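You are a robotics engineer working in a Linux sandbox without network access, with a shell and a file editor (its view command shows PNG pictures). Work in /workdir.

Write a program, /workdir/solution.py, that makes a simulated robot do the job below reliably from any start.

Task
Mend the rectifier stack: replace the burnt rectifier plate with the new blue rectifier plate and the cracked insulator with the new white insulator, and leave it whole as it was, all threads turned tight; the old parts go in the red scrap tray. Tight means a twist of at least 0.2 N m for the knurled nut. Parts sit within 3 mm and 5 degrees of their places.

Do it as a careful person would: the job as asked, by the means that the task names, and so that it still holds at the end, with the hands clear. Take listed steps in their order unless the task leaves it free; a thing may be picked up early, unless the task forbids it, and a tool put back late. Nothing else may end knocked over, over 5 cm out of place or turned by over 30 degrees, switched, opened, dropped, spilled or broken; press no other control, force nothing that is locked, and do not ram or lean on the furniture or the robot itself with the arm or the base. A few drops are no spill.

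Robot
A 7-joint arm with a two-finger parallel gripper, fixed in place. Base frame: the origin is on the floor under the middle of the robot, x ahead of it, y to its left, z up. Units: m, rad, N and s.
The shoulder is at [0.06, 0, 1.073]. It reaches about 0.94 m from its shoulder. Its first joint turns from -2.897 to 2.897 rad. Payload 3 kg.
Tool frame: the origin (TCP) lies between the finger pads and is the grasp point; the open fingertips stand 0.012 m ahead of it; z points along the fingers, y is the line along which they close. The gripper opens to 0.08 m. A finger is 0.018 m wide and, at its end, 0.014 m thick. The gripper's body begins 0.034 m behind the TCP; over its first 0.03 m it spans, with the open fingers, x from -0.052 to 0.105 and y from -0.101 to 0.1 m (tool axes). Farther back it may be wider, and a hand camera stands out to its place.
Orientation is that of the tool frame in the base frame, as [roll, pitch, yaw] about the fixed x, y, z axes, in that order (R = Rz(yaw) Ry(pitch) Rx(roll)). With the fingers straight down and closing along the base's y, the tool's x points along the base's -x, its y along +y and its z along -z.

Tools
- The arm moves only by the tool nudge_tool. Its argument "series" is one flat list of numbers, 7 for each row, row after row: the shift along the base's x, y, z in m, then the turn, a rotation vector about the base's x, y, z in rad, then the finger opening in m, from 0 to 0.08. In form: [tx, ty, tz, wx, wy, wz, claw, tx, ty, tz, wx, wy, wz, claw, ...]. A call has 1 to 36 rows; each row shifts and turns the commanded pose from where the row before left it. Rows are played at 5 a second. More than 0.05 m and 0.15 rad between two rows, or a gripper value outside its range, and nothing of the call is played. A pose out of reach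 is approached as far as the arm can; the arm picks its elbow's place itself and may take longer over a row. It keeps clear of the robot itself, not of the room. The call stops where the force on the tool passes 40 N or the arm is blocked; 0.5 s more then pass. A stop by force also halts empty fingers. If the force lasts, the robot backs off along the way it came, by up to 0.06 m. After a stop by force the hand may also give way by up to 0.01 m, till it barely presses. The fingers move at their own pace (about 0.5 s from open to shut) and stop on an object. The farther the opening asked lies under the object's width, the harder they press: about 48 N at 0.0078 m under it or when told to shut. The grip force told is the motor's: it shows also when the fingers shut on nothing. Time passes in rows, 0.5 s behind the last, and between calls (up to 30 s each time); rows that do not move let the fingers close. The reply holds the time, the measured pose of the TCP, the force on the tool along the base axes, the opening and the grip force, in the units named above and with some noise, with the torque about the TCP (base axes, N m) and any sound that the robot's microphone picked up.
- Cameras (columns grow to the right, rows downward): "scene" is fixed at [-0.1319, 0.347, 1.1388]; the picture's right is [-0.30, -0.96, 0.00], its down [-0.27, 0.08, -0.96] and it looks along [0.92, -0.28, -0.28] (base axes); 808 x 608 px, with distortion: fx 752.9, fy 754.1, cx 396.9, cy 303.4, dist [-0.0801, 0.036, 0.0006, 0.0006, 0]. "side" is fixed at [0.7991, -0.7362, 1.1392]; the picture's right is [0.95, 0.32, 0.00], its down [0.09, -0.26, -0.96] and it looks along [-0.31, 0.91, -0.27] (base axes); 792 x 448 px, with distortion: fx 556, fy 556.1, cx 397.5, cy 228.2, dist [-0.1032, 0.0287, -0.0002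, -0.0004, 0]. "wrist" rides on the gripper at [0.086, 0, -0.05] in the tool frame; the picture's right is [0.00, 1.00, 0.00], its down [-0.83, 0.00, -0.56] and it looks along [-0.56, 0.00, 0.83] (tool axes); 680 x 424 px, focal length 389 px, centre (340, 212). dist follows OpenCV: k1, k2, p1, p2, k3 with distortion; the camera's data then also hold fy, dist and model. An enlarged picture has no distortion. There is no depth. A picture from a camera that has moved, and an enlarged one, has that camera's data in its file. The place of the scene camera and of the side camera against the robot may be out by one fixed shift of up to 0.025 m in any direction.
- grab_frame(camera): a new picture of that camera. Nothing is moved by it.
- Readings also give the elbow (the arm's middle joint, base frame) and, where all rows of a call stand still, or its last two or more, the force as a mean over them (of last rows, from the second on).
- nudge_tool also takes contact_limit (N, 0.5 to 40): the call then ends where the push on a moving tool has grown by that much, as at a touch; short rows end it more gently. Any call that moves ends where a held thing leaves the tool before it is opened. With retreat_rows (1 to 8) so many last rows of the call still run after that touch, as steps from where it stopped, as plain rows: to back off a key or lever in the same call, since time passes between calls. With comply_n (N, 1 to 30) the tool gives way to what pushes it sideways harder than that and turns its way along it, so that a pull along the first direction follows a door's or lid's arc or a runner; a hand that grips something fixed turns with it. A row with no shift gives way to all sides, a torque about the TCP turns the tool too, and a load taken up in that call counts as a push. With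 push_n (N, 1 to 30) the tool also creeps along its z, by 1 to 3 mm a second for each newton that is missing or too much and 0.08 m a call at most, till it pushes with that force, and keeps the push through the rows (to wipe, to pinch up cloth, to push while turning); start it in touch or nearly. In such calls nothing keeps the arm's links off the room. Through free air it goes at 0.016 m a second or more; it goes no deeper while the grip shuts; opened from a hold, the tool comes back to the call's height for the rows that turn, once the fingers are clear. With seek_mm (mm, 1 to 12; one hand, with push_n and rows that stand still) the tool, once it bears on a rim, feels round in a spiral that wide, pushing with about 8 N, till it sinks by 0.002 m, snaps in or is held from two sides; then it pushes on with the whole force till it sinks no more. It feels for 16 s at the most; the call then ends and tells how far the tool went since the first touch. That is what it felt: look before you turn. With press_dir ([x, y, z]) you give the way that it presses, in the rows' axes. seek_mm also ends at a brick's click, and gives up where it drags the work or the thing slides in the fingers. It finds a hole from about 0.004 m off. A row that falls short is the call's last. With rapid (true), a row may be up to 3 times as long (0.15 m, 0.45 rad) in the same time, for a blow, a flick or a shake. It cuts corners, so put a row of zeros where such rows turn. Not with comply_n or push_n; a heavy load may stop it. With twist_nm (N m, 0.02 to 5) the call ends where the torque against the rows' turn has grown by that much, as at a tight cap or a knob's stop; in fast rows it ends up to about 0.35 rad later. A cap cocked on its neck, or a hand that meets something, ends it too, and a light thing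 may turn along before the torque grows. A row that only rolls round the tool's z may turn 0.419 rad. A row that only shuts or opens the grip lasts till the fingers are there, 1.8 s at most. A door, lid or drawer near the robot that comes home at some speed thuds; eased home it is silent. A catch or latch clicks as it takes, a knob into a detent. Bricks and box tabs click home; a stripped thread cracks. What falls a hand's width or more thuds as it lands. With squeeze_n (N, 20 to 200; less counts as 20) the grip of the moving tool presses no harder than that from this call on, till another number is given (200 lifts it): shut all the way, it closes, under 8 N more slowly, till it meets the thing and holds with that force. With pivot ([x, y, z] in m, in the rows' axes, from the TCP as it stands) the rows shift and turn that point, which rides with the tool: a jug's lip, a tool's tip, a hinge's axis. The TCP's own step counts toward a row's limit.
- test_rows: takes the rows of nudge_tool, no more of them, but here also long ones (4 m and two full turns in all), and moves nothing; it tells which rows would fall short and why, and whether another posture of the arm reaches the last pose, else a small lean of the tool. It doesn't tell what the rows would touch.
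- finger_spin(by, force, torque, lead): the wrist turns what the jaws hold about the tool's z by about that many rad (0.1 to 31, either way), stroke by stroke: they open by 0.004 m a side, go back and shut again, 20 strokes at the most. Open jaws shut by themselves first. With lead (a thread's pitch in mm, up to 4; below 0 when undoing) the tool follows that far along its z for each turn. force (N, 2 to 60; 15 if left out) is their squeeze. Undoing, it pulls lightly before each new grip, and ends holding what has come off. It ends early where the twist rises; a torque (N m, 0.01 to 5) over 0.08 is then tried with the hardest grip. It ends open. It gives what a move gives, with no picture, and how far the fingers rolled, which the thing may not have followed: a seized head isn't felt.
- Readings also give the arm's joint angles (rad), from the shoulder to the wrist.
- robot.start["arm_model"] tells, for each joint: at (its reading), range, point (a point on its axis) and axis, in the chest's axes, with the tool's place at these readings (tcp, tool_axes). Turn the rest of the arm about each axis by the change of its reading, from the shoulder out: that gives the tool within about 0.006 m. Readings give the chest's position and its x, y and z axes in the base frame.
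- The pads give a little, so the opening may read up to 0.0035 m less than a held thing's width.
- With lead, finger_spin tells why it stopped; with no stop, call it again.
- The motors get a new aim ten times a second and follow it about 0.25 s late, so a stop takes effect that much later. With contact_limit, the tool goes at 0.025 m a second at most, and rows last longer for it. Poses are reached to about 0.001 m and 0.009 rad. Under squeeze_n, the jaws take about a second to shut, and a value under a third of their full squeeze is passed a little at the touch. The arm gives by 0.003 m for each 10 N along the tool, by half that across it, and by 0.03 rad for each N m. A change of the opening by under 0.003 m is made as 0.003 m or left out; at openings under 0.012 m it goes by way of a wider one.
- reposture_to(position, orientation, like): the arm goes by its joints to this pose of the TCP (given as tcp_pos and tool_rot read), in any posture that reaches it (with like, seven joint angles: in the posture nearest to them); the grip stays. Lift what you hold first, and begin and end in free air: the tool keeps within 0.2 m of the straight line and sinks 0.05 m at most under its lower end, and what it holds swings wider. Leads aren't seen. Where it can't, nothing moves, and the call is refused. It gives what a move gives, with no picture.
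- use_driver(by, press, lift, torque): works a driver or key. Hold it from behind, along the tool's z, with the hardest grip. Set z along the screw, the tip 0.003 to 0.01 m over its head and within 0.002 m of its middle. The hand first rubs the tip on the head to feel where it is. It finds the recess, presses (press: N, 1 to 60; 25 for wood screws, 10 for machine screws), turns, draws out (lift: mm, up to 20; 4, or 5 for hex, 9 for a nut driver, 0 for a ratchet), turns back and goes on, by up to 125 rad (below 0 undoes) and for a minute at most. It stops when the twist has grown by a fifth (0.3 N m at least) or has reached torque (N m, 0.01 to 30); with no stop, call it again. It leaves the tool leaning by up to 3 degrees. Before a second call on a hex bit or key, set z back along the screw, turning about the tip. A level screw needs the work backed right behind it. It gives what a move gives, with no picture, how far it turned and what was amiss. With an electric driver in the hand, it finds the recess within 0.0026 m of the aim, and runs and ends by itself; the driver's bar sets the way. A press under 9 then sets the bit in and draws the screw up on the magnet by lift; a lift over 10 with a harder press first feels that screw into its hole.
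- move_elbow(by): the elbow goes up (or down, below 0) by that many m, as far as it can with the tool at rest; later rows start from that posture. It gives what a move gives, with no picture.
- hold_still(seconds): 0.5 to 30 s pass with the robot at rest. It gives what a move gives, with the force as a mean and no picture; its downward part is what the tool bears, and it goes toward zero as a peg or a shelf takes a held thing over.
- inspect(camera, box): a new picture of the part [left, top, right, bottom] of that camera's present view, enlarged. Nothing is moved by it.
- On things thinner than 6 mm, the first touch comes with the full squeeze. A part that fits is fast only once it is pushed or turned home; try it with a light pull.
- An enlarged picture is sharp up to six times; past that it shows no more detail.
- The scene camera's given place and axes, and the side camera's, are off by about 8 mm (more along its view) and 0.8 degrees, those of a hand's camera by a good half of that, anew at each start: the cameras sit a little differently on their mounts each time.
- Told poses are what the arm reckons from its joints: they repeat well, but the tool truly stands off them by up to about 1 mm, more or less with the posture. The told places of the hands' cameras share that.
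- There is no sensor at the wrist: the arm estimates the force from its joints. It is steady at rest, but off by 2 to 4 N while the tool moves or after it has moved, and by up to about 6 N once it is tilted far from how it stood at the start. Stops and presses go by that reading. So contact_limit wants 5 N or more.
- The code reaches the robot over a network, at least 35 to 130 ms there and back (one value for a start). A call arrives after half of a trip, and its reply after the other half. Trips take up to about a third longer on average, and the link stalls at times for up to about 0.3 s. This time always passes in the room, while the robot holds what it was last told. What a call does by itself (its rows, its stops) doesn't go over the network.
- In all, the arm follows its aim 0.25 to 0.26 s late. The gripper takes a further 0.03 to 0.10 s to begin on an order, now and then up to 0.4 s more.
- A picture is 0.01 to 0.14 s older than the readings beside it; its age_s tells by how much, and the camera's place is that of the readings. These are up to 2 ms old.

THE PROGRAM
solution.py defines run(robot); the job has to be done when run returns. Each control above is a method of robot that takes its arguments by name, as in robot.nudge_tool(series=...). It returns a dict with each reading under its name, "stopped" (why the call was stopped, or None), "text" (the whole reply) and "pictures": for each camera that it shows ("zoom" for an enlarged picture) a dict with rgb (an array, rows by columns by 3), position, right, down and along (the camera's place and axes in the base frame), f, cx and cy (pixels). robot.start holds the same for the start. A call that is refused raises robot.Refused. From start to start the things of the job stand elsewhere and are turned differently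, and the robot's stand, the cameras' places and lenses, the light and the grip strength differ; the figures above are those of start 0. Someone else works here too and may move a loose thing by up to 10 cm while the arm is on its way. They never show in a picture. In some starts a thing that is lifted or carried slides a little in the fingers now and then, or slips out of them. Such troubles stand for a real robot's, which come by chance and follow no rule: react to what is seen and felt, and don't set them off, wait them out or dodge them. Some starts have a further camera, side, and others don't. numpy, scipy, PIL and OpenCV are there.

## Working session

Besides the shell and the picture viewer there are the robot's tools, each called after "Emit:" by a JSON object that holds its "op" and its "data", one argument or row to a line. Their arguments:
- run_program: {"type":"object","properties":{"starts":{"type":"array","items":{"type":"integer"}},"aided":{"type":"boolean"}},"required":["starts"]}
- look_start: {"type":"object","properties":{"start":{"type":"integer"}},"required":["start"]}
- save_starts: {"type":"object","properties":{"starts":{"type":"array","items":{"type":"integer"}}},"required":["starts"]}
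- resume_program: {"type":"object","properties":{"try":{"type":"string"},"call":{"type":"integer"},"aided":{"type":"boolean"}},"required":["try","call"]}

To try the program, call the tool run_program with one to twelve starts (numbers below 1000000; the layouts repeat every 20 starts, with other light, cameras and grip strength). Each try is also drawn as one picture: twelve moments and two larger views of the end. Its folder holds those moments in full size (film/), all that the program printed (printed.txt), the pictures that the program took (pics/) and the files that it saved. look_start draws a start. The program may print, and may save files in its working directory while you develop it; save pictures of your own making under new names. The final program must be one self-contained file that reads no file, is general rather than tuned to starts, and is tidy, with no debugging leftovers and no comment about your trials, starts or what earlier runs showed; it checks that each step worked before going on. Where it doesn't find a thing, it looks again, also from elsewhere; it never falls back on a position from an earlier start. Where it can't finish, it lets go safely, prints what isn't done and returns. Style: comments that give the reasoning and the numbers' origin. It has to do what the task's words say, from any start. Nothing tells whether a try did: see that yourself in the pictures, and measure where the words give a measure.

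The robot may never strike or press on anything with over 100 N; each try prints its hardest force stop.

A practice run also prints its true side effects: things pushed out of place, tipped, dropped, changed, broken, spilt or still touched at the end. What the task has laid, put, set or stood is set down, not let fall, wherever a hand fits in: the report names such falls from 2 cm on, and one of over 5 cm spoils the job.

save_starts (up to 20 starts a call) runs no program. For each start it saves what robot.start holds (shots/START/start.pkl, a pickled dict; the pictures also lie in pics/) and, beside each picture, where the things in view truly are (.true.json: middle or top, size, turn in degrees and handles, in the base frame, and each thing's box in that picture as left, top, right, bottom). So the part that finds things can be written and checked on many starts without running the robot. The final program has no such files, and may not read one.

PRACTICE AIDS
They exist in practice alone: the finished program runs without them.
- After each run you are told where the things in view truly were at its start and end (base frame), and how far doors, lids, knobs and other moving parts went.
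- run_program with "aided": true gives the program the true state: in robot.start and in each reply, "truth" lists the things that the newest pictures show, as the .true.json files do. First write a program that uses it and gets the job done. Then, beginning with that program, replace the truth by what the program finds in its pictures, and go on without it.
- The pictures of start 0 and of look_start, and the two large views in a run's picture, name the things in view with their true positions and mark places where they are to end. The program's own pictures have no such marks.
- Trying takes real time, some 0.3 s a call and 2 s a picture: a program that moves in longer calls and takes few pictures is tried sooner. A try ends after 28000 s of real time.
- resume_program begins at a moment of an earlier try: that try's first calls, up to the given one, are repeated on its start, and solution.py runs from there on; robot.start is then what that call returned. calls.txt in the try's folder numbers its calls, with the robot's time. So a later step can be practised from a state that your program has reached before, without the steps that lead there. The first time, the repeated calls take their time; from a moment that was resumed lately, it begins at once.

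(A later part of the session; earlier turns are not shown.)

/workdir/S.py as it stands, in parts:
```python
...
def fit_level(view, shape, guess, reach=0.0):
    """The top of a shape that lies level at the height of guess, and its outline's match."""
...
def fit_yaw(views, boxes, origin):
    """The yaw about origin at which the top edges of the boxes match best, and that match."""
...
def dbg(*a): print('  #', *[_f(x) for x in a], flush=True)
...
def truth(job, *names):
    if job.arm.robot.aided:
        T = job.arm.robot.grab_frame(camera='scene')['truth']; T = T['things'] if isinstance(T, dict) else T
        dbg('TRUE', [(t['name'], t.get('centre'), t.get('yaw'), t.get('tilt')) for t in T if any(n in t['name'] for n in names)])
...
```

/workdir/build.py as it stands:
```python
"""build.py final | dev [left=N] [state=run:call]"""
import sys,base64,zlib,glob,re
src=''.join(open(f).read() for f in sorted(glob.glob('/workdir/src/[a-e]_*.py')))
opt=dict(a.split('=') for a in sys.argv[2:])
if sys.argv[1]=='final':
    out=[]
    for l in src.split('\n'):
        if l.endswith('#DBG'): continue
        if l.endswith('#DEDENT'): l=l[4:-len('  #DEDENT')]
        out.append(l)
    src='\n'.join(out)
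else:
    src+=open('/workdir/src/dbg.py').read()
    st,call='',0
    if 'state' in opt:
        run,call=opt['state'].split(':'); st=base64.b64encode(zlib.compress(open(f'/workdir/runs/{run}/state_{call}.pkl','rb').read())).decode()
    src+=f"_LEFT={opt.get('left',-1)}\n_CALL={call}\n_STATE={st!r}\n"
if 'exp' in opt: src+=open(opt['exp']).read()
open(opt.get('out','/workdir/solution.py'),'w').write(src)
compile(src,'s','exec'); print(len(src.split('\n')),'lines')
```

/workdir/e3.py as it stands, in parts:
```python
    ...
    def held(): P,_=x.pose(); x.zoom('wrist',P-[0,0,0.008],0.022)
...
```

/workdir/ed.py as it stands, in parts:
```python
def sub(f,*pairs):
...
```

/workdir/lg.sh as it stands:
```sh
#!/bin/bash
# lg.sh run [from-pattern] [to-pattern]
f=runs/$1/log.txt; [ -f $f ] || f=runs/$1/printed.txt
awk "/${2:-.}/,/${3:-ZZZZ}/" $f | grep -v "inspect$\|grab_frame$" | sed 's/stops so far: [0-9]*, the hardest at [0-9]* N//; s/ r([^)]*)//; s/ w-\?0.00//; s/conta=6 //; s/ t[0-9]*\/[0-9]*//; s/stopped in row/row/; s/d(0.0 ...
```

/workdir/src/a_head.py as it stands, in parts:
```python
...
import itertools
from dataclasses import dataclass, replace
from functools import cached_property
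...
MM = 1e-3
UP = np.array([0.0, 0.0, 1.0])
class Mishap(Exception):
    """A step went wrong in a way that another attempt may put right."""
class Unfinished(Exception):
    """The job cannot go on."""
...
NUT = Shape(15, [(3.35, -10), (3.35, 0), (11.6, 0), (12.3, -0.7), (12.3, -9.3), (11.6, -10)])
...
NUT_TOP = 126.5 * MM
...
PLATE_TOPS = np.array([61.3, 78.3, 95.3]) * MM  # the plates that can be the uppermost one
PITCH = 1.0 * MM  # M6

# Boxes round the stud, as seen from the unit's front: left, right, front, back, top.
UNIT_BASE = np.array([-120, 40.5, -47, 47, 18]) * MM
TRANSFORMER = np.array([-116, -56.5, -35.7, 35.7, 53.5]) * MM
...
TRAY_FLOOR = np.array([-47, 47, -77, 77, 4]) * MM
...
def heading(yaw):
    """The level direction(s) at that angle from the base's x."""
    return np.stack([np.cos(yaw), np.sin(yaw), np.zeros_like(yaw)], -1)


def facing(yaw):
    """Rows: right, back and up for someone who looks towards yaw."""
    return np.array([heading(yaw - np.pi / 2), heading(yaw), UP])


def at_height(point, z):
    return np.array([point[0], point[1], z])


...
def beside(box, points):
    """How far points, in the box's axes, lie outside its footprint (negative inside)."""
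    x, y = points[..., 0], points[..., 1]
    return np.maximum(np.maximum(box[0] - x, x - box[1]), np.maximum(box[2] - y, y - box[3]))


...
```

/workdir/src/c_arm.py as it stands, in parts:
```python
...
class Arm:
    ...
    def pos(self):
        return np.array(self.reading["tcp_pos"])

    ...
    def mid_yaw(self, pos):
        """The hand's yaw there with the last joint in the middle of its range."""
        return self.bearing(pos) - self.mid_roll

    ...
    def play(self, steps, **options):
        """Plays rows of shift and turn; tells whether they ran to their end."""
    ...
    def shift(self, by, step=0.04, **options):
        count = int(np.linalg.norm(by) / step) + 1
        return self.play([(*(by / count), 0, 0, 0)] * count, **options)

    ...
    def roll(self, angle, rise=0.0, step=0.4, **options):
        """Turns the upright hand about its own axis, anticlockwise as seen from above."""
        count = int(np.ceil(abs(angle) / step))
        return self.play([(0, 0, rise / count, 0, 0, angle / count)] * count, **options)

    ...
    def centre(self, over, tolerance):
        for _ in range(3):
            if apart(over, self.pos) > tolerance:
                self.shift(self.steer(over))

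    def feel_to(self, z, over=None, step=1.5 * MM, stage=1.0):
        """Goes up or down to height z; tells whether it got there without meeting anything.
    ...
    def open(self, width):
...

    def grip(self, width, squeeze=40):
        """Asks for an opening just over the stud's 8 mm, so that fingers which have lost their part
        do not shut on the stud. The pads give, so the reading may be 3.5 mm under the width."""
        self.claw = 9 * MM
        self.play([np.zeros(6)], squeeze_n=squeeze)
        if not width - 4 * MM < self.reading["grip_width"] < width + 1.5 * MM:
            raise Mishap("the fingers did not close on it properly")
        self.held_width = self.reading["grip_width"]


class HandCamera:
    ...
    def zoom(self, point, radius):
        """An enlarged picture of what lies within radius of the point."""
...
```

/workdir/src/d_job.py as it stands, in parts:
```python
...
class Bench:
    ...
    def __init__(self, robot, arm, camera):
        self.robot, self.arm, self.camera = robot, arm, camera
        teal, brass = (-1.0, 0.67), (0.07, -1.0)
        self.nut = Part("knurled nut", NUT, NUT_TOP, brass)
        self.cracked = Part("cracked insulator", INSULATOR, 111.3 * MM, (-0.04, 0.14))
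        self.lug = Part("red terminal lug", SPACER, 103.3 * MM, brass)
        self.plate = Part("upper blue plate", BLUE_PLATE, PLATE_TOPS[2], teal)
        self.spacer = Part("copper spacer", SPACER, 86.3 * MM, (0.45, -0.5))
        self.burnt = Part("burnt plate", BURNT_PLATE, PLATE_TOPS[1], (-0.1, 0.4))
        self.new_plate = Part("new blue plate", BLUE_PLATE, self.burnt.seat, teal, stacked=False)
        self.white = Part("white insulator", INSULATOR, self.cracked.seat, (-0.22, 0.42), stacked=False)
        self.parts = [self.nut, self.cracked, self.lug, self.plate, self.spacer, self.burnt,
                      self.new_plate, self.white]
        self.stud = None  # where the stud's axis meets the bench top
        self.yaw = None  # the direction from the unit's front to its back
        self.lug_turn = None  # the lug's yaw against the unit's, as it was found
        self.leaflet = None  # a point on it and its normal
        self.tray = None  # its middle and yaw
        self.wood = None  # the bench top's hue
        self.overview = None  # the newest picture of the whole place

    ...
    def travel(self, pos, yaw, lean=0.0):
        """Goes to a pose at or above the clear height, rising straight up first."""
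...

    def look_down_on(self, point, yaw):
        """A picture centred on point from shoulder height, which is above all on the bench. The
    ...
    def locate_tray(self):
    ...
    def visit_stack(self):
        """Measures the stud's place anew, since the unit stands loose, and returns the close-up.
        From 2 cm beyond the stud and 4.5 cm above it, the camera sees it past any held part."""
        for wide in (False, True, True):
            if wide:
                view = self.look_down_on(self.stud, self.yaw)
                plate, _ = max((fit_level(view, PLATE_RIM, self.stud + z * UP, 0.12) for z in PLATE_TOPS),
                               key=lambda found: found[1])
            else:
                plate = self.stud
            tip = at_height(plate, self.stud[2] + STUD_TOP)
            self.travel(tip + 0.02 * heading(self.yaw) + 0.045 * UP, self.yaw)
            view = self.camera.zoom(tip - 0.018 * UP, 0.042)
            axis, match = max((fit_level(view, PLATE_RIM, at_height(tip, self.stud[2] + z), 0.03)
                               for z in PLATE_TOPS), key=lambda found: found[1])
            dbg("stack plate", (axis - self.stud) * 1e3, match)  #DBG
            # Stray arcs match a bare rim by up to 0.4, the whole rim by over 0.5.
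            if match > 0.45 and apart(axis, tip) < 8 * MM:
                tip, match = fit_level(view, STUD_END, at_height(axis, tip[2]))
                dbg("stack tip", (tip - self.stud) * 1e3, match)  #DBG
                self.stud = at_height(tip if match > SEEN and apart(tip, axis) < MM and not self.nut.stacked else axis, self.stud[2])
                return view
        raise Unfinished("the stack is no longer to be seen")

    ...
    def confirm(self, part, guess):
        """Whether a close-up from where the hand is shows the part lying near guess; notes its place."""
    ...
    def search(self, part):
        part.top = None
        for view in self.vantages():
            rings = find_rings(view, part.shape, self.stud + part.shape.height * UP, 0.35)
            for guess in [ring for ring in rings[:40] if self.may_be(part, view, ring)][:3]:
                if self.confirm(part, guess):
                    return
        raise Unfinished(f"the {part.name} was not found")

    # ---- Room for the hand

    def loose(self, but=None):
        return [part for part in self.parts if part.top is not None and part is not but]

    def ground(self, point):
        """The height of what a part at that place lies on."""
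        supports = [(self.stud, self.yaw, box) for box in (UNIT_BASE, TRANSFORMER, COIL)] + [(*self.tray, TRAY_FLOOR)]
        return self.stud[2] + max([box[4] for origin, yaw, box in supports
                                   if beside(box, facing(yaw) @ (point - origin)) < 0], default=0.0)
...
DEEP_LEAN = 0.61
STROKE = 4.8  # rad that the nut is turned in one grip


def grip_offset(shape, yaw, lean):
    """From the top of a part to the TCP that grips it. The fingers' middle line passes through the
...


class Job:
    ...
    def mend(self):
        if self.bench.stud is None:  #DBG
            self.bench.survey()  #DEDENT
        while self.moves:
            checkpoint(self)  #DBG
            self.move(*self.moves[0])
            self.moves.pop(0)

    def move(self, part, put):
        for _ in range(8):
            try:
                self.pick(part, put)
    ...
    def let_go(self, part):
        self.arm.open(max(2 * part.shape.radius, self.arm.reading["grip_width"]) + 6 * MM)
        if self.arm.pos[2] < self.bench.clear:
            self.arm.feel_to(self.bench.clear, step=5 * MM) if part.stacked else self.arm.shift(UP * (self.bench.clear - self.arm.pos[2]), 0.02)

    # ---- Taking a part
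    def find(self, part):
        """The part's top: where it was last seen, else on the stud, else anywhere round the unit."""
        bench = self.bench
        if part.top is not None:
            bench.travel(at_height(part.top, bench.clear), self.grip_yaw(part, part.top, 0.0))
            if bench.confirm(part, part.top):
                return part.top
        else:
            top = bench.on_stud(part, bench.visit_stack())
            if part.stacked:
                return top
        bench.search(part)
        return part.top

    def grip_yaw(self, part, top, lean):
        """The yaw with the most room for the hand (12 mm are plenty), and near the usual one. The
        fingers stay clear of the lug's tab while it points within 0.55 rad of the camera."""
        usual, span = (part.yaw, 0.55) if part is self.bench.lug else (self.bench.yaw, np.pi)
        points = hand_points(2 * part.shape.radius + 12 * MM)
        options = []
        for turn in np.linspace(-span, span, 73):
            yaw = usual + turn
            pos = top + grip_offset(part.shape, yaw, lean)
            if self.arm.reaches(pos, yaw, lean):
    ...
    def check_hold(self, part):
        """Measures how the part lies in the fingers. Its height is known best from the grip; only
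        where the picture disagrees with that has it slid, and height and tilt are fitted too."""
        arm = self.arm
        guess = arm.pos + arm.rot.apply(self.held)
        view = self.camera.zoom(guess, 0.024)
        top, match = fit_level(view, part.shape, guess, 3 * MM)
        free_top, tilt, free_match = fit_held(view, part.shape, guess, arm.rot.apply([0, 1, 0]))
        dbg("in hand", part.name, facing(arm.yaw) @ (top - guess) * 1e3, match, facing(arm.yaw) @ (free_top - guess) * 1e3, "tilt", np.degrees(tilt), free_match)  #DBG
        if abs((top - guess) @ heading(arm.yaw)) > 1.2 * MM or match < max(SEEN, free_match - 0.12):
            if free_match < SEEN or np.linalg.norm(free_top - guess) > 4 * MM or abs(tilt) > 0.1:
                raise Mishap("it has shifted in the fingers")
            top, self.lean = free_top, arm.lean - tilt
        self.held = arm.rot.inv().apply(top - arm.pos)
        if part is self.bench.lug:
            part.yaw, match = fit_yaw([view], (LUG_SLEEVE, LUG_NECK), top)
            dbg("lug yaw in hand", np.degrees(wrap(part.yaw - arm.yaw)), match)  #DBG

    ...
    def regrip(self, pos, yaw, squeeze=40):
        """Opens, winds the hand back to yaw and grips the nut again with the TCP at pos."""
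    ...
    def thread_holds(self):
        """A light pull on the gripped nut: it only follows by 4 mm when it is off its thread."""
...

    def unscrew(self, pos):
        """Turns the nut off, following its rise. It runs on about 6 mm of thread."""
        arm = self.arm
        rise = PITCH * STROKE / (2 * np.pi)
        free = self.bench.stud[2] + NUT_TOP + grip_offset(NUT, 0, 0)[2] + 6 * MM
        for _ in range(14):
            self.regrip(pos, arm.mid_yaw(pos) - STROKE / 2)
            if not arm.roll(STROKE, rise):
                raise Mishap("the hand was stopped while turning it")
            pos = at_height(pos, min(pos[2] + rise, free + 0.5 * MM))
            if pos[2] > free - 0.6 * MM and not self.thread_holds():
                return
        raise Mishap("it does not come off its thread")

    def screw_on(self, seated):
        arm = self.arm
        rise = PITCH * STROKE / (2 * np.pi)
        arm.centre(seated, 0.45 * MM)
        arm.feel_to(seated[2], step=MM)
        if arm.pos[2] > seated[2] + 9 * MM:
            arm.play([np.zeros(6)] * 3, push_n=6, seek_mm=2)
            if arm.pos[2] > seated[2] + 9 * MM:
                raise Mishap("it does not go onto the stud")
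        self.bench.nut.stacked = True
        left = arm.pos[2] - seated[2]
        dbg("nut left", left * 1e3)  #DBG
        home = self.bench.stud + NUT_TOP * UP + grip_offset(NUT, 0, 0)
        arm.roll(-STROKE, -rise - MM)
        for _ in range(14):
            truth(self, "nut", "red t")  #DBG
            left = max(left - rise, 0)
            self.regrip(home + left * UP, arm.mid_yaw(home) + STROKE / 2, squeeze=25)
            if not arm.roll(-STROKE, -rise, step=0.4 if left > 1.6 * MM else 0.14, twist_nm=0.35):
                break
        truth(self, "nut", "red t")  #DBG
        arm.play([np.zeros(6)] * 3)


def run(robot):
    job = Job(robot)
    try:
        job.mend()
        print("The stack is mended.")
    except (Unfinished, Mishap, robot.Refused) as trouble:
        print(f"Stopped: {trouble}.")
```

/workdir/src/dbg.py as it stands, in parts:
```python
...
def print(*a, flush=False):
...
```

```bash
cd /workdir && cat ed.py && cat > /tmp/e.py <<'E'
import sys; sys.path.insert(0,'/workdir')
from ed import sub
sub('c_arm.py',
'''    def grip(self, width, squeeze=40):''',
'''    def release_twist(self, width):
        """Opens the fingers and returns the clockwise twist that they held. The torque reading drifts
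        by 0.2 N m as the arm moves, but at rest the mean of four is steady to 0.02 N m."""
        def torque():
            return np.mean([self.robot.hold_still(seconds=0.5)["torque"][2] for _ in range(4)])

        holding = torque()
        self.open(width)
        return holding - torque()

    def grip(self, width, squeeze=40):''')
sub('d_job.py',
'''    def screw_on(self, seated):…def run(robot):''',
'''    def screw_on(self, seated):
        """Sets the nut on the stud's end and starts its thread."""
        arm = self.arm
        arm.centre(seated, 0.45 * MM)
        arm.feel_to(seated[2], step=MM)
        if arm.pos[2] > seated[2] + THREAD + 3 * MM:
            arm.play([np.zeros(6)] * 3, push_n=6, seek_mm=2)
            if arm.pos[2] > seated[2] + THREAD + 3 * MM:
                raise Mishap("it does not go onto the stud")
        self.bench.nut.stacked = True
        dbg("nut left", (arm.pos[2] - seated[2]) * 1e3)  #DBG
        arm.roll(-STROKE, -RISE - MM)  # the extra millimetre keeps it pressed on
        if not self.thread_holds():
            self.bench.nut.stacked = False
            raise Mishap("its thread did not take")
        self.tighten()

    def tighten(self):
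        """Runs the nut down in a light grip, which slips at about 0.25 N m and so can neither strip
        the thread nor drag the loose unit round. Once it bears, short turns in a hard grip follow
        until the measured twist is well over what the task asks."""
        arm = self.arm
        home = self.bench.stud + NUT_TOP * UP + grip_offset(NUT, 0, 0)
        twist = 0.0
        for stroke in range(1, 20):
            if twist < TIGHT / 2:
                self.regrip(home + max(THREAD - stroke * RISE, 0) * UP, arm.mid_yaw(home) + STROKE / 2, 25)
                arm.roll(-STROKE, -RISE)
            else:
                self.regrip(home, arm.mid_yaw(home), 45)
                arm.roll(-0.25, step=0.05, twist_nm=2.5 * TIGHT)
            twist = arm.release_twist(2 * NUT.radius + 10 * MM)
            dbg("twist", twist)  #DBG
            truth(self, "nut", "red t")  #DBG
            if twist > 1.6 * TIGHT:
                print(f"The nut is tight: it took {twist:.2f} N m.")
                return
        raise Unfinished(f"the nut took a twist of only {twist:.2f} N m")


''',
'''def run(robot):…        print(f"Stopped: {trouble}.")''',
'''def run(robot):
    job = Job(robot)
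    try:
        job.mend()
        print("The stack is mended and both old parts lie in the scrap tray.")
    except (Unfinished, Mishap, robot.Refused) as trouble:
''',
'''        print(f"Stopped: {trouble}.")''',
'''        print(f"Stopped: {trouble}.")
        job.give_up()''',
'''        arm = self.arm
        rise = PITCH * STROKE / (2 * np.pi)
        free = self.bench.stud[2] + NUT_TOP + grip_offset(NUT, 0, 0)[2] + 6 * MM''',
'''        arm = self.arm
        free = self.bench.stud[2] + NUT_TOP + grip_offset(NUT, 0, 0)[2] + THREAD''',
'''Turns the nut off, following its rise. It runs on about 6 mm of thread.''','''Turns the nut off, following its rise.''',
'arm.roll(STROKE, rise)','arm.roll(STROKE, RISE)',
'min(pos[2] + rise, free','min(pos[2] + RISE, free',
'''STROKE = 4.8  # rad that the nut is turned in one grip
''','''STROKE = 4.8  # rad that the nut is turned in one grip
RISE = PITCH * STROKE / (2 * np.pi)
TIGHT = 0.2  # N m, from the task
''',
'''        if self.arm.pos[2] < self.bench.clear:
            self.arm.feel_to(self.bench.clear, step=5 * MM) if part.stacked else self.arm.shift(UP * (self.bench.clear - self.arm.pos[2]), 0.02)
''',
'''        if part.stacked:
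            self.arm.feel_to(self.bench.clear, step=5 * MM)
        else:
            self.arm.shift(UP * max(self.bench.clear - self.arm.pos[2], 0), step=0.02)

    def give_up(self):
        """Says what is left to do, and lowers a part that is still held onto whatever is below it."""
        for part, put in self.moves:
            print(f"Not done: {put.__name__} the {part.name}.")
        if self.arm.held_width:
            with suppress(Mishap):
                self.arm.feel_to(self.bench.stud[2], step=5 * MM)
            self.let_go(self.moves[0][0])
''',
'''            self.moves.pop(0)
''','''            self.moves.pop(0)
            if not self.moves:
                self.moves = [(part, self.scrap) for part in self.bench.not_in_tray()]
        self.bench.look_down_on(self.bench.stud, self.bench.yaw)  # leaves the hand well clear
''',
'''    # ---- Room for the hand
''','''    def not_in_tray(self):
        """Those of the old parts that a new look does not show in the tray."""
        self.locate_tray()
        for part in (self.cracked, self.burnt):
            self.travel(at_height(part.top - 0.03 * heading(self.yaw), self.clear), self.yaw)
            if not self.confirm(part, part.top):
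                self.search(part)
            if beside(TRAY_FLOOR, facing(self.tray[1]) @ (part.top - self.tray[0])) > 0:
                yield part

    # ---- Room for the hand
''',
'view = self.camera.zoom(guess, 0.024)\n        top, match = fit_level(view, part.shape, guess, 3 * MM)','view = self.camera.zoom(guess, 0.034 if part is self.bench.lug else 0.024)\n        top, match = fit_level(view, part.shape, guess, 3 * MM)',
'''                               key=lambda found: found[1])
            else:
                plate = self.stud''','''                               key=lambda found: found[1])
                self.yaw, _ = fit_yaw([view], (UNIT_BASE, TRANSFORMER), at_height(plate, self.stud[2]))
            else:
                plate = self.stud''',
'teal, brass = (-1.0, 0.67), (0.07, -1.0)','teal, brass = (-0.85, 0.47), (0.13, -0.92)',
'(-0.04, 0.14)','(-0.04, 0.05)','(0.45, -0.5)','(0.46, -0.55)','(-0.1, 0.4)','(-0.03, 0.22)','(-0.22, 0.42)','(-0.18, 0.24)')
sub('a_head.py','from dataclasses','from contextlib import suppress\nfrom dataclasses','PITCH = 1.0 * MM  # M6\n','PITCH = 1.0 * MM  # M6\nTHREAD = 6 * MM  # how far the nut runs on it\n')
E
python /tmp/e.py && python build.py dev && python build.py dev out=S.py
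```

```text
def sub(f,*pairs):
    p='/workdir/src/'+f; s=open(p).read()
    for a,b in zip(pairs[::2],pairs[1::2]):
        if '…' in a:
            a0,a1=a.split('…'); assert s.count(a0)==1,(s.count(a0),a0); i=s.index(a0); j=s.index(a1,i+len(a0)); s=s[:i]+b+s[j:]
        else:
            assert s.count(a)==1,(s.count(a),a); s=s.replace(a,b)
    open(p,'w').write(s)
1361 lines
1361 lines
```

Emit:
{"op": "run_program", "data": {
  "starts": [0,1,2,3,6,7,13,18],
  "aided": true
}}

```text
start 0: the program ran to its end; ended at 308 s after 191 calls; force stops 0; side effects: none; picture: runs/010_start0/film.png
truly, at the start (base frame, m): black terminal lug middle [0.701, 0.114, 0.772], turned -135.0 degrees; blue rectifier plate middle [0.711, 0.124, 0.78], turned -45.0 degrees; copper spacer middle [0.711, 0.124, 0.789], turned -45.0 degrees; blue rectifier plate middle [0.711, 0.124, 0.797], turned -45.0 degrees; copper spacer middle [0.711, 0.124, 0.806], turned -45.0 degrees; blue rectifier plate middle [0.603, -0.027, 0.744], turned -74.0 degrees; copper spacer middle [0.711, 0.124, 0.823], turned -45.0 degrees; blue rectifier plate middle [0.711, 0.124, 0.831], turned -45.0 degrees; red terminal lug middle [0.701, 0.114, 0.84], turned -135.0 degrees; white insulator middle [0.519, 0.23, 0.744], turned -104.0 degrees; knurled nut middle [0.711, 0.124, 0.859], turned -45.0 degrees; burnt rectifier plate middle [0.711, 0.124, 0.814], turned -45.0 degrees; cracked insulator middle [0.711, 0.124, 0.848], turned -45.0 degrees; scrap top [0.799, 0.007, 0.744], turned -45.0 degrees
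truly, at the end (base frame, m): black terminal lug middle [0.703, 0.115, 0.772], turned -134.0 degrees; blue rectifier plate middle [0.712, 0.125, 0.78], turned -44.0 degrees; copper spacer middle [0.712, 0.125, 0.789], turned -44.0 degrees; blue rectifier plate middle [0.712, 0.125, 0.797], turned -44.0 degrees; copper spacer middle [0.712, 0.124, 0.806], turned -44.0 degrees; blue rectifier plate middle [0.603, -0.027, 0.744], turned -74.0 degrees; copper spacer middle [0.682, -0.046, 0.744], turned -44.0 degrees; blue rectifier plate middle [0.511, 0.144, 0.744], turned -44.0 degrees; red terminal lug middle [0.563, 0.095, 0.744], turned -135.0 degrees; white insulator middle [0.519, 0.23, 0.744], turned -104.0 degrees; knurled nut middle [0.632, 0.054, 0.747], turned -147.0 degrees; burnt rectifier plate middle [0.523, 0.026, 0.744], turned -65.0 degrees; cracked insulator middle [0.763, -0.032, 0.748], turned -44.0 degrees; scrap top [0.8, 0.007, 0.744], turned -45.0 degrees; grey power unit middle [0.683, 0.153, 0.802], turned -44.0 degrees; red scrap tray middle [0.8, 0.007, 0.754], turned -45.0 degrees
Trying the burnt plate again: the arm did not get where it was sent.
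Stopped: there is no free place for the burnt plate.
Not done: scrap the burnt plate.
Not done: stack the new blue plate.
Not done: stack the copper spacer.
Not done: stack the upper blue plate.
Not done: stack the red terminal lug.
Not done: stack the white insulator.
Not done: stack the knurled nut.

start 1: the program ran to its end; ended at 1421 s after 1010 calls; force stops 0; side effects: none; picture: runs/010_start1/film.png
truly, at the start (base frame, m): black terminal lug middle [0.465, 0.626, 0.772], turned -90.0 degrees; blue rectifier plate middle [0.465, 0.64, 0.78], turned 0.0 degrees; copper spacer middle [0.465, 0.64, 0.789], turned 0.0 degrees; blue rectifier plate middle [0.465, 0.64, 0.797], turned 0.0 degrees; copper spacer middle [0.465, 0.64, 0.806], turned 0.0 degrees; blue rectifier plate middle [0.362, 0.446, 0.744], turned -49.0 degrees; copper spacer middle [0.465, 0.64, 0.823], turned 0.0 degrees; blue rectifier plate middle [0.465, 0.64, 0.831], turned 0.0 degrees; red terminal lug middle [0.465, 0.626, 0.84], turned -90.0 degrees; white insulator middle [0.331, 0.542, 0.744], turned -106.0 degrees; knurled nut middle [0.465, 0.64, 0.859], turned 0.0 degrees; burnt rectifier plate middle [0.465, 0.64, 0.814], turned 0.0 degrees; cracked insulator middle [0.465, 0.64, 0.848], turned 0.0 degrees; scrap top [0.61, 0.62, 0.744], turned 0.0 degrees
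truly, at the end (base frame, m): black terminal lug middle [0.453, 0.611, 0.772], turned -101.0 degrees; blue rectifier plate middle [0.456, 0.624, 0.78], turned -11.0 degrees; copper spacer middle [0.456, 0.624, 0.789], turned -12.0 degrees; blue rectifier plate middle [0.456, 0.624, 0.797], turned -11.0 degrees; copper spacer middle [0.456, 0.624, 0.806], turned -11.0 degrees; blue rectifier plate middle [0.456, 0.624, 0.814], turned -59.0 degrees; copper spacer middle [0.456, 0.624, 0.823], turned -11.0 degrees; blue rectifier plate middle [0.456, 0.623, 0.831], turned -11.0 degrees; red terminal lug middle [0.454, 0.611, 0.84], turned -100.0 degrees; white insulator middle [0.456, 0.624, 0.848], turned -117.0 degrees; knurled nut middle [0.456, 0.624, 0.859], turned 20.0 degrees; burnt rectifier plate middle [0.616, 0.632, 0.748], turned 79.0 degrees; cracked insulator middle [0.586, 0.589, 0.748], turned 89.0 degrees; scrap top [0.611, 0.621, 0.744], turned 0.0 degrees; grey power unit middle [0.417, 0.632, 0.802], turned -12.0 degrees; leaflet middle [0.438, 0.817, 0.873], turned 1.0 degrees
Trying the burnt plate again: something is in the way under it.
Trying the knurled nut again: it slipped out of the fingers.
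Stopped: the nut took a twist of only -0.00 N m.
Not done: stack the knurled nut.

start 2: the program ran to its end; ended at 412 s after 309 calls; force stops 0; side effects: none; picture: runs/010_start2/film.png
truly, at the start (base frame, m): black terminal lug middle [0.666, 0.15, 0.772], turned -135.0 degrees; blue rectifier plate middle [0.675, 0.159, 0.78], turned -45.0 degrees; copper spacer middle [0.675, 0.159, 0.789], turned -45.0 degrees; blue rectifier plate middle [0.675, 0.159, 0.797], turned -45.0 degrees; copper spacer middle [0.675, 0.159, 0.806], turned -45.0 degrees; blue rectifier plate middle [0.539, 0.079, 0.744], turned -100.0 degrees; copper spacer middle [0.675, 0.159, 0.823], turned -45.0 degrees; blue rectifier plate middle [0.675, 0.159, 0.831], turned -45.0 degrees; red terminal lug middle [0.666, 0.15, 0.84], turned -135.0 degrees; white insulator middle [0.472, 0.225, 0.744], turned 177.0 degrees; knurled nut middle [0.675, 0.159, 0.859], turned -45.0 degrees; burnt rectifier plate middle [0.675, 0.159, 0.814], turned -45.0 degrees; cracked insulator middle [0.675, 0.159, 0.848], turned -45.0 degrees; scrap top [0.764, 0.042, 0.744], turned -45.0 degrees; grey power unit middle [0.647, 0.187, 0.802], turned -45.0 degrees; red scrap tray middle [0.764, 0.042, 0.754], turned -45.0 degrees
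truly, at the end (base frame, m): black terminal lug middle [0.666, 0.149, 0.772], turned -135.0 degrees; blue rectifier plate middle [0.675, 0.158, 0.78], turned -45.0 degrees; copper spacer middle [0.675, 0.158, 0.789], turned -45.0 degrees; blue rectifier plate middle [0.675, 0.158, 0.797], turned -45.0 degrees; copper spacer middle [0.675, 0.158, 0.805], turned -45.0 degrees; blue rectifier plate middle [0.539, 0.079, 0.744], turned -100.0 degrees; copper spacer middle [0.675, 0.158, 0.822], turned -45.0 degrees; blue rectifier plate middle [0.675, 0.158, 0.831], turned -45.0 degrees; red terminal lug middle [0.666, 0.149, 0.839], turned -135.0 degrees; white insulator middle [0.472, 0.225, 0.744], turned 177.0 degrees; knurled nut middle [0.615, 0.069, 0.747], turned -161.0 degrees; burnt rectifier plate middle [0.675, 0.158, 0.814], turned -45.0 degrees; cracked insulator middle [0.546, 0.159, 0.744], turned -47.0 degrees; scrap top [0.765, 0.042, 0.744], turned -45.0 degrees; grey power unit middle [0.647, 0.187, 0.802], turned -45.0 degrees; red scrap tray middle [0.765, 0.042, 0.754], turned -45.0 degrees
Trying the cracked insulator again: something is in the way under it.
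Trying the cracked insulator again: something is in the way under it.
Trying the cracked insulator again: something is in the way under it.
Trying the cracked insulator again: something is in the way under it.
Trying the cracked insulator again: something is in the way under it.
Trying the cracked insulator again: something is in the way under it.
Trying the cracked insulator again: something is in the way under it.
Trying the cracked insulator again: something is in the way under it.
Stopped: the cracked insulator could not be put in its place.
Not done: scrap the cracked insulator.
Not done: park the red terminal lug.
Not done: park the upper blue plate.
Not done: park the copper spacer.
Not done: scrap the burnt plate.
Not done: stack the new blue plate.
Not done: stack the copper spacer.
Not done: stack the upper blue plate.
Not done: stack the red terminal lug.
Not done: stack the white insulator.
Not done: stack the knurled nut.

start 3: the program ran to its end; ended at 785 s after 613 calls; force stops 0; side effects: none; picture: runs/010_start3/film.png
truly, at the start (base frame, m): black terminal lug middle [0.63, 0.185, 0.772], turned -135.0 degrees; blue rectifier plate middle [0.64, 0.195, 0.78], turned -45.0 degrees; copper spacer middle [0.64, 0.195, 0.789], turned -45.0 degrees; blue rectifier plate middle [0.64, 0.195, 0.797], turned -45.0 degrees; copper spacer middle [0.64, 0.195, 0.806], turned -45.0 degrees; blue rectifier plate middle [0.448, 0.106, 0.744], turned -81.0 degrees; copper spacer middle [0.64, 0.195, 0.823], turned -45.0 degrees; blue rectifier plate middle [0.64, 0.195, 0.831], turned -45.0 degrees; red terminal lug middle [0.63, 0.185, 0.84], turned -135.0 degrees; white insulator middle [0.584, 0.071, 0.744], turned 14.0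 degrees; knurled nut middle [0.64, 0.195, 0.859], turned -45.0 degrees; burnt rectifier plate middle [0.64, 0.195, 0.814], turned -45.0 degrees; cracked insulator middle [0.64, 0.195, 0.848], turned -45.0 degrees; scrap top [0.728, 0.078, 0.744], turned -45.0 degrees; round red badge middle [0.7, -0.169, 0.747], turned 55.0 degrees; red scrap tray middle [0.728, 0.078, 0.754], turned -45.0 degrees
truly, at the end (base frame, m): black terminal lug middle [0.629, 0.183, 0.772], turned -137.0 degrees; blue rectifier plate middle [0.639, 0.192, 0.78], turned -46.0 degrees; copper spacer middle [0.639, 0.192, 0.789], turned -46.0 degrees; blue rectifier plate middle [0.639, 0.192, 0.797], turned -46.0 degrees; copper spacer middle [0.639, 0.192, 0.806], turned -46.0 degrees; blue rectifier plate middle [0.639, 0.192, 0.814], turned -82.0 degrees; copper spacer middle [0.639, 0.192, 0.823], turned -46.0 degrees; blue rectifier plate middle [0.639, 0.192, 0.831], turned -46.0 degrees; red terminal lug middle [0.629, 0.182, 0.84], turned -136.0 degrees; white insulator middle [0.639, 0.192, 0.848], turned 9.0 degrees; knurled nut middle [0.639, 0.192, 0.859], turned -37.0 degrees; burnt rectifier plate middle [0.746, 0.087, 0.748], turned -150.0 degrees; cracked insulator middle [0.693, 0.045, 0.748], turned -45.0 degrees; scrap top [0.729, 0.078, 0.744], turned -45.0 degrees; grey power unit middle [0.611, 0.221, 0.802], turned -47.0 degrees; leaflet middle [0.749, 0.339, 0.873], turned -45.0 degrees
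Stopped: the nut took a twist of only -0.12 N m.
Not done: stack the knurled nut.

start 6: the program ran to its end; ended at 459 s after 327 calls; force stops 0; side effects: none; picture: runs/010_start6/film.png
truly, at the start (base frame, m): black terminal lug middle [0.807, 0.221, 0.772], turned -135.0 degrees; blue rectifier plate middle [0.817, 0.23, 0.78], turned -45.0 degrees; copper spacer middle [0.817, 0.23, 0.789], turned -45.0 degrees; blue rectifier plate middle [0.817, 0.23, 0.797], turned -45.0 degrees; copper spacer middle [0.817, 0.23, 0.806], turned -45.0 degrees; blue rectifier plate middle [0.721, 0.156, 0.744], turned -50.0 degrees; copper spacer middle [0.817, 0.23, 0.823], turned -45.0 degrees; blue rectifier plate middle [0.817, 0.23, 0.831], turned -45.0 degrees; red terminal lug middle [0.807, 0.221, 0.84], turned -135.0 degrees; white insulator middle [0.598, 0.175, 0.744], turned -68.0 degrees; knurled nut middle [0.817, 0.23, 0.859], turned -45.0 degrees; burnt rectifier plate middle [0.817, 0.23, 0.814], turned -45.0 degrees; cracked insulator middle [0.817, 0.23, 0.848], turned -45.0 degrees; scrap top [0.905, 0.113, 0.744], turned -45.0 degrees
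truly, at the end (base frame, m): black terminal lug middle [0.806, 0.219, 0.772], turned -136.0 degrees; blue rectifier plate middle [0.816, 0.228, 0.78], turned -46.0 degrees; copper spacer middle [0.816, 0.228, 0.789], turned -46.0 degrees; blue rectifier plate middle [0.816, 0.228, 0.797], turned -46.0 degrees; copper spacer middle [0.816, 0.228, 0.805], turned -46.0 degrees; blue rectifier plate middle [0.721, 0.156, 0.744], turned -50.0 degrees; copper spacer middle [0.816, 0.228, 0.822], turned -46.0 degrees; blue rectifier plate middle [0.816, 0.228, 0.831], turned -46.0 degrees; red terminal lug middle [0.806, 0.219, 0.839], turned -136.0 degrees; white insulator middle [0.598, 0.175, 0.744], turned -68.0 degrees; knurled nut middle [0.688, 0.231, 0.747], turned -149.0 degrees; burnt rectifier plate middle [0.816, 0.228, 0.814], turned -46.0 degrees; cracked insulator middle [0.687, 0.329, 0.744], turned 179.0 degrees; scrap top [0.907, 0.114, 0.744], turned -45.0 degrees; grey power unit middle [0.788, 0.257, 0.802], turned -46.0 degrees; leaflet middle [0.945, 0.362, 0.873], turned -48.0 degrees
Trying the cracked insulator again: something is in the way under it.
Trying the cracked insulator again: something is in the way under it.
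Trying the cracked insulator again: something is in the way under it.
Trying the cracked insulator again: something is in the way under it.
Trying the cracked insulator again: something is in the way under it.
Trying the cracked insulator again: something is in the way under it.
Trying the cracked insulator again: something is in the way under it.
Trying the cracked insulator again: something is in the way under it.
Stopped: the cracked insulator could not be put in its place.
Not done: scrap the cracked insulator.
Not done: park the red terminal lug.
Not done: park the upper blue plate.
Not done: park the copper spacer.
Not done: scrap the burnt plate.
Not done: stack the new blue plate.
Not done: stack the copper spacer.
Not done: stack the upper blue plate.
Not done: stack the red terminal lug.
Not done: stack the white insulator.
Not done: stack the knurled nut.

start 7: the program ran to its end; ended at 526 s after 398 calls; force stops 0; side effects: none; picture: runs/010_start7/film.png
truly, at the start (base frame, m): black terminal lug middle [0.701, 0.114, 0.772], turned -135.0 degrees; blue rectifier plate middle [0.711, 0.124, 0.78], turned -45.0 degrees; copper spacer middle [0.711, 0.124, 0.789], turned -45.0 degrees; blue rectifier plate middle [0.711, 0.124, 0.797], turned -45.0 degrees; copper spacer middle [0.711, 0.124, 0.806], turned -45.0 degrees; blue rectifier plate middle [0.611, 0.29, 0.744], turned -26.0 degrees; copper spacer middle [0.711, 0.124, 0.823], turned -45.0 degrees; blue rectifier plate middle [0.711, 0.124, 0.831], turned -45.0 degrees; red terminal lug middle [0.701, 0.114, 0.84], turned -135.0 degrees; white insulator middle [0.583, 0.217, 0.744], turned 16.0 degrees; knurled nut middle [0.711, 0.124, 0.859], turned -45.0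 degrees; burnt rectifier plate middle [0.711, 0.124, 0.814], turned -45.0 degrees; cracked insulator middle [0.711, 0.124, 0.848], turned -45.0 degrees; scrap top [0.603, 0.063, 0.744], turned -138.0 degrees; red scrap tray middle [0.603, 0.063, 0.754], turned -138.0 degrees; grey power unit middle [0.682, 0.152, 0.802], turned -45.0 degrees
truly, at the end (base frame, m): black terminal lug middle [0.702, 0.114, 0.772], turned -135.0 degrees; blue rectifier plate middle [0.711, 0.124, 0.78], turned -45.0 degrees; copper spacer middle [0.711, 0.124, 0.789], turned -45.0 degrees; blue rectifier plate middle [0.711, 0.124, 0.797], turned -45.0 degrees; copper spacer middle [0.711, 0.124, 0.805], turned -45.0 degrees; blue rectifier plate middle [0.711, 0.124, 0.814], turned -46.0 degrees; copper spacer middle [0.711, 0.124, 0.822], turned -45.0 degrees; blue rectifier plate middle [0.711, 0.124, 0.831], turned -35.0 degrees; red terminal lug middle [0.702, 0.115, 0.839], turned -135.0 degrees; white insulator middle [0.583, 0.217, 0.744], turned 16.0 degrees; knurled nut middle [0.72, -0.015, 0.747], turned -170.0 degrees; burnt rectifier plate middle [0.622, 0.055, 0.748], turned 90.0 degrees; cracked insulator middle [0.571, 0.074, 0.748], turned -45.0 degrees; scrap top [0.603, 0.063, 0.744], turned -138.0 degrees; grey power unit middle [0.683, 0.152, 0.802], turned -45.0 degrees; red scrap tray middle [0.603, 0.063, 0.754], turned -138.0 degrees
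Trying the red terminal lug again: it slipped out of the fingers.
Trying the white insulator again: something is in the fingers' way.
Trying the white insulator again: something is in the fingers' way.
Trying the white insulator again: something is in the fingers' way.
Trying the white insulator again: something is in the fingers' way.
Trying the white insulator again: something is in the fingers' way.
Trying the white insulator again: something is in the fingers' way.
Trying the white insulator again: something is in the fingers' way.
Trying the white insulator again: something is in the fingers' way.
Stopped: the white insulator could not be put in its place.
Not done: stack the white insulator.
Not done: stack the knurled nut.

start 13: the program ran to its end; ended at 935 s after 701 calls; force stops 0; side effects: none; picture: runs/010_start13/film.png
truly, at the start (base frame, m): black terminal lug middle [0.465, 0.626, 0.772], turned -90.0 degrees; blue rectifier plate middle [0.465, 0.64, 0.78], turned 0.0 degrees; copper spacer middle [0.465, 0.64, 0.789], turned 0.0 degrees; blue rectifier plate middle [0.465, 0.64, 0.797], turned 0.0 degrees; copper spacer middle [0.465, 0.64, 0.806], turned 0.0 degrees; blue rectifier plate middle [0.272, 0.652, 0.744], turned -82.0 degrees; copper spacer middle [0.465, 0.64, 0.823], turned 0.0 degrees; blue rectifier plate middle [0.465, 0.64, 0.831], turned 0.0 degrees; red terminal lug middle [0.465, 0.626, 0.84], turned -90.0 degrees; white insulator middle [0.453, 0.547, 0.744], turned -37.0 degrees; knurled nut middle [0.465, 0.64, 0.859], turned 0.0 degrees; burnt rectifier plate middle [0.465, 0.64, 0.814], turned 0.0 degrees; cracked insulator middle [0.465, 0.64, 0.848], turned 0.0 degrees; scrap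 top [0.61, 0.62, 0.744], turned 0.0 degrees; grey power unit middle [0.425, 0.64, 0.802], turned 0.0 degrees
truly, at the end (base frame, m): black terminal lug middle [0.467, 0.626, 0.772], turned -90.0 degrees; blue rectifier plate middle [0.467, 0.64, 0.78], turned 0.0 degrees; copper spacer middle [0.467, 0.64, 0.789], turned 0.0 degrees; blue rectifier plate middle [0.467, 0.64, 0.797], turned 0.0 degrees; copper spacer middle [0.467, 0.64, 0.806], turned 0.0 degrees; blue rectifier plate middle [0.467, 0.64, 0.814], turned -27.0 degrees; copper spacer middle [0.467, 0.64, 0.823], turned 0.0 degrees; blue rectifier plate middle [0.467, 0.64, 0.831], turned -1.0 degrees; red terminal lug middle [0.467, 0.627, 0.84], turned -90.0 degrees; white insulator middle [0.467, 0.64, 0.848], turned -53.0 degrees; knurled nut middle [0.467, 0.64, 0.859], turned 26.0 degrees; burnt rectifier plate middle [0.616, 0.598, 0.748], turned 134.0 degrees; cracked insulator middle [0.593, 0.646, 0.748], turned -166.0 degrees; scrap top [0.611, 0.621, 0.744], turned 0.0 degrees; grey power unit middle [0.427, 0.64, 0.802], turned 0.0 degrees; red scrap tray middle [0.611, 0.621, 0.754], turned 0.0 degrees
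Trying the cracked insulator again: something is in the way under it.
Trying the burnt plate again: something is in the way under it.
Trying the burnt plate again: it is no longer where it was.
Stopped: the nut took a twist of only -0.07 N m.
Not done: stack the knurled nut.

start 18: the program ran to its end; ended at 366 s after 237 calls; force stops 0; side effects: none; picture: runs/010_start18/film.png
truly, at the start (base frame, m): black terminal lug middle [0.736, 0.291, 0.772], turned -135.0 degrees; blue rectifier plate middle [0.746, 0.301, 0.78], turned -45.0 degrees; copper spacer middle [0.746, 0.301, 0.789], turned -45.0 degrees; blue rectifier plate middle [0.746, 0.301, 0.797], turned -45.0 degrees; copper spacer middle [0.746, 0.301, 0.806], turned -45.0 degrees; blue rectifier plate middle [0.604, 0.159, 0.744], turned 73.0 degrees; copper spacer middle [0.746, 0.301, 0.823], turned -45.0 degrees; blue rectifier plate middle [0.746, 0.301, 0.831], turned -45.0 degrees; red terminal lug middle [0.736, 0.291, 0.84], turned -135.0 degrees; white insulator middle [0.507, 0.352, 0.744], turned -21.0 degrees; knurled nut middle [0.746, 0.301, 0.859], turned -45.0 degrees; burnt rectifier plate middle [0.746, 0.301, 0.814], turned -45.0 degrees; cracked insulator middle [0.746, 0.301, 0.848], turned -45.0 degrees; scrap top [0.834, 0.184, 0.744], turned -45.0 degrees
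truly, at the end (base frame, m): black terminal lug middle [0.734, 0.283, 0.772], turned -130.0 degrees; blue rectifier plate middle [0.742, 0.293, 0.78], turned -40.0 degrees; copper spacer middle [0.743, 0.293, 0.789], turned -40.0 degrees; blue rectifier plate middle [0.742, 0.293, 0.797], turned -40.0 degrees; copper spacer middle [0.743, 0.293, 0.806], turned -39.0 degrees; blue rectifier plate middle [0.604, 0.159, 0.744], turned 73.0 degrees; copper spacer middle [0.563, 0.366, 0.744], turned -37.0 degrees; blue rectifier plate middle [0.693, 0.135, 0.744], turned -38.0 degrees; red terminal lug middle [0.585, 0.275, 0.744], turned -134.0 degrees; white insulator middle [0.507, 0.352, 0.744], turned -21.0 degrees; knurled nut middle [0.668, 0.236, 0.747], turned -171.0 degrees; burnt rectifier plate middle [0.532, 0.213, 0.744], turned -47.0 degrees; cracked insulator middle [0.797, 0.146, 0.748], turned -36.0 degrees; scrap top [0.835, 0.184, 0.744], turned -45.0 degrees; grey power unit middle [0.713, 0.32, 0.802], turned -41.0 degrees; red scrap tray middle [0.835, 0.184, 0.754], turned -45.0 degrees
Trying the burnt plate again: the arm did not get where it was sent.
Stopped: there is no free place for the burnt plate.
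Not done: scrap the burnt plate.
Not done: stack the new blue plate.
Not done: stack the copper spacer.
Not done: stack the upper blue plate.
Not done: stack the red terminal lug.
Not done: stack the white insulator.
Not done: stack the knurled nut.
```

```bash
cd /workdir; echo ---0; ./lg.sh 010_start0 "=== call.*burnt" | tail -22 | cut -c1-250| head -14; echo ---2; W=150 ./lg.sh 010_start2 "=== call.*cracked" "Trying" | head -32; echo ---3; grep "twist\|TRUE" runs/010_start3/log.txt | sed 's/red terminal lug//;s/knurled nut//' | cut -c1-110 | paste - - | sed 's/  */ /g' | tail -14
```

```text
---0
>174 7r d(150.4 96.6 -182.5) w-0.37 -> (526.3 26.6 890.2) F(3 0 2.7) T0.10 g52.8/37 
>176 9r d(26.6 -272.9 182.9) w0.37 -> (553.5 -244.9 1073.0) F(0 -1 0.8) T0.14 g52.8/36 
  # park burnt plate [-0.0636 -0.2051 0.0000] 89
>178 9r d(-27.0 271.7 -182.0) w-0.36 -> (526.1 25.9 891.8) F(1 -0 0.8) T0.03 g52.8/37 
>180 9r d(11.7 225.8 181.3) w-0.84 -> (537.7 251.9 1072.6) F(-1 -1 -1.0) T0.07 g52.8/37 
  # park burnt plate [-0.0636 -0.2051 0.0000] 58
>182 9r d(-11.2 -225.1 -181.6) w0.84 -> (527.2 26.5 890.3) F(0 -1 1.6) T-0.03 g52.8/37 
>184 15r d(299.8 -75.1 182.8) w1.57 -> (827.2 -47.8 1074.1) F(1 1 1.3) T0.03 g52.8/37 
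  # park burnt plate [-0.0636 -0.2051 0.0000] 82
>186 15r d(-300.7 74.6 -183.1) w-1.57 -> (526.8 27.8 890.0) F(2 -0 0.7) T0.07 g52.8/37 
Stopped: there is no free place for the burnt plate.
Not done: scrap the burnt plate.
Not done: stack the new blue plate.
Not done: stack the copper spacer.
---2
=== call 77 [('cracked insulator', 'scrap')]
>78 6r d(-97.7 -68.0 182.7) -> (516.2 0.2 1073.2) F(-1 -0 -0.2) T-0.14 g30.7/0 
  # tray [0.1771 0.1061]
  # tray at [0.7653 0.0422 0.7397] 45.00
  # tray place burnt plate 0.6100 12.00 [[-6.00 -12.00 13.00] -1.57]
  # tray place cracked insulator 0.0000 5.00 [[24.00 54.00 12.00] 0.0000]
  # tray place cracked insulator 0.3050 2.46 [[18.00 54.00 12.00] -1.83]
  # tray place cracked insulator 0.6100 0.9737 [[24.00 42.00 12.00] 2.09]
>80 8r d(172.8 172.9 -164.2) -> (689.6 172.5 909.6) F(-1 1 -0.2) T-0.04 g30.7/0 
  # stack plate [-0.17 -0.82 95.30] 0.7614
  # stack tip [-0.09 -0.75 124.30] 0.3372
  # on stud cracked insulator [-0.0461 -0.0478 0.2500] 0.5259 [-0.0386 0.0467]
  # grip yaw cracked insulator 12.00 0.0000
>82 1r d(-14.9 -14.4 -8.6) -> (674.4 158.7 901.3) F(-1 1 1.5) T-0.02 g41.6/0 
>83 11r d(0.2 -0.4 -40.6) -> (674.7 159.0 859.8) F(0 -0 1.6) T0.15 g41.6/0 
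>84 3r d(-0.0 -0.6 -3.1) -> (674.7 159.0 856.8) F(0 -0 1.6) T0.09 g41.6/0 
>85 1r d(-0.0 -0.6 0.0) -> (675.0 157.8 857.1) F(0 0 1.2) T-0.02 g41.6/0 
>86 1r squee=40 -> (674.3 157.3 857.4) F(-4 -0 2.8) T-0.05 g28.8/38 
>87 7r d(0.0 0.0 33.6) -> (674.5 158.1 891.0) F(-1 1 0.6) T-0.17 g28.8/39 
  # tray place burnt plate 0.6100 12.00 [[-6.00 -12.00 13.00] -1.57]
  # tray place cracked insulator 0.0000 5.00 [[24.00 54.00 12.00] 0.0000]
>88 5r d(146.0 -94.7 -0.0) w-0.01 -> (819.6 63.9 890.8) F(-1 -2 0.3) T0.02 g28.8/39 
>90 3r d(0.9 -0.5 -98.6) -> (821.0 62.4 791.8) F(-1 0 0.7) T0.06 g28.8/38 
>91 6r d(-0.4 0.7 -28.6) -> (821.4 62.4 780.1) F(-1 1 1.2) T-0.01 g28.8/38 row 4: TOUCH
>92 12r d(-0.6 0.7 -16.9) -> (821.1 63.4 780.3) F(-2 1 1.9) T-0.06 g28.8/39 row 5: TOUCH
Trying the cracked insulator again: something is in the way under it.
---3
 # TRUE [[ [0.6300 0.1840 0.8400] -135.00 0] [ [0.6400 0.1940 0.8590] -30.00 0]]	 # twist 0.1375
 # TRUE [[ [0.6300 0.1840 0.8400] -135.00 0] [ [0.6400 0.1930 0.8590] -31.00 0]]	>471 t617/1827 5r d(0.0 0.0 0.0) w-0.25 twist=0.5 -> (639.4 193.3 867.4) r(0.004 0.007 -2.283) F(4 -3 -0.7) T0
 # twist -0.0350	 # TRUE [[ [0.6300 0.1830 0.8400] -135.00 0] [ [0.6390 0.1930 0.8590] -31.00 0]]
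 # twist 0.0350	 # TRUE [[ [0.6300 0.1830 0.8400] -135.00 0] [ [0.6390 0.1930 0.8590] -31.00 0]]
 # twist 0.2450	 # TRUE [[ [0.6300 0.1840 0.8400] -135.00 0] [ [0.6400 0.1930 0.8590] -31.00 0]]
>515 t669/2100 5r d(0.0 0.0 0.0) w-0.25 twist=0.5 -> (640.1 193.8 867.0) r(0.004 0.004 -2.271) F(5 -2 -0.6) T-	 # twist 0.0300
 # TRUE [[ [0.6300 0.1830 0.8400] -135.00 0] [ [0.6400 0.1930 0.8590] -31.00 0]]	 # twist -0.0300
 # TRUE [[ [0.6300 0.1830 0.8400] -135.00 0] [ [0.6390 0.1930 0.8590] -33.00 0]]	 # twist 0.0950
 # TRUE [[ [0.6290 0.1830 0.8400] -136.00 0] [ [0.6390 0.1930 0.8590] -34.00 0]]	 # twist 0.1250
 # TRUE [[ [0.6290 0.1830 0.8400] -136.00 0] [ [0.6390 0.1930 0.8590] -35.00 0]]	>573 t738/2468 5r d(0.0 0.0 0.0) w-0.25 twist=0.5 -> (639.5 193.6 866.8) r(0.000 0.005 -2.119) F(-0 -2 -2.1) T
 # twist -0.0200	 # TRUE [[ [0.6290 0.1830 0.8400] -136.00 0] [ [0.6390 0.1920 0.8590] -35.00 0]]
 # twist -0.0225	 # TRUE [[ [0.6290 0.1820 0.8400] -136.00 0] [ [0.6390 0.1920 0.8590] -36.00 0]]
 # twist -0.1225	 # TRUE [[ [0.6290 0.1820 0.8400] -136.00 0] [ [0.6390 0.1920 0.8590] -37.00 0]]
Stopped: the nut took a twist of only -0.12 N m.	
```

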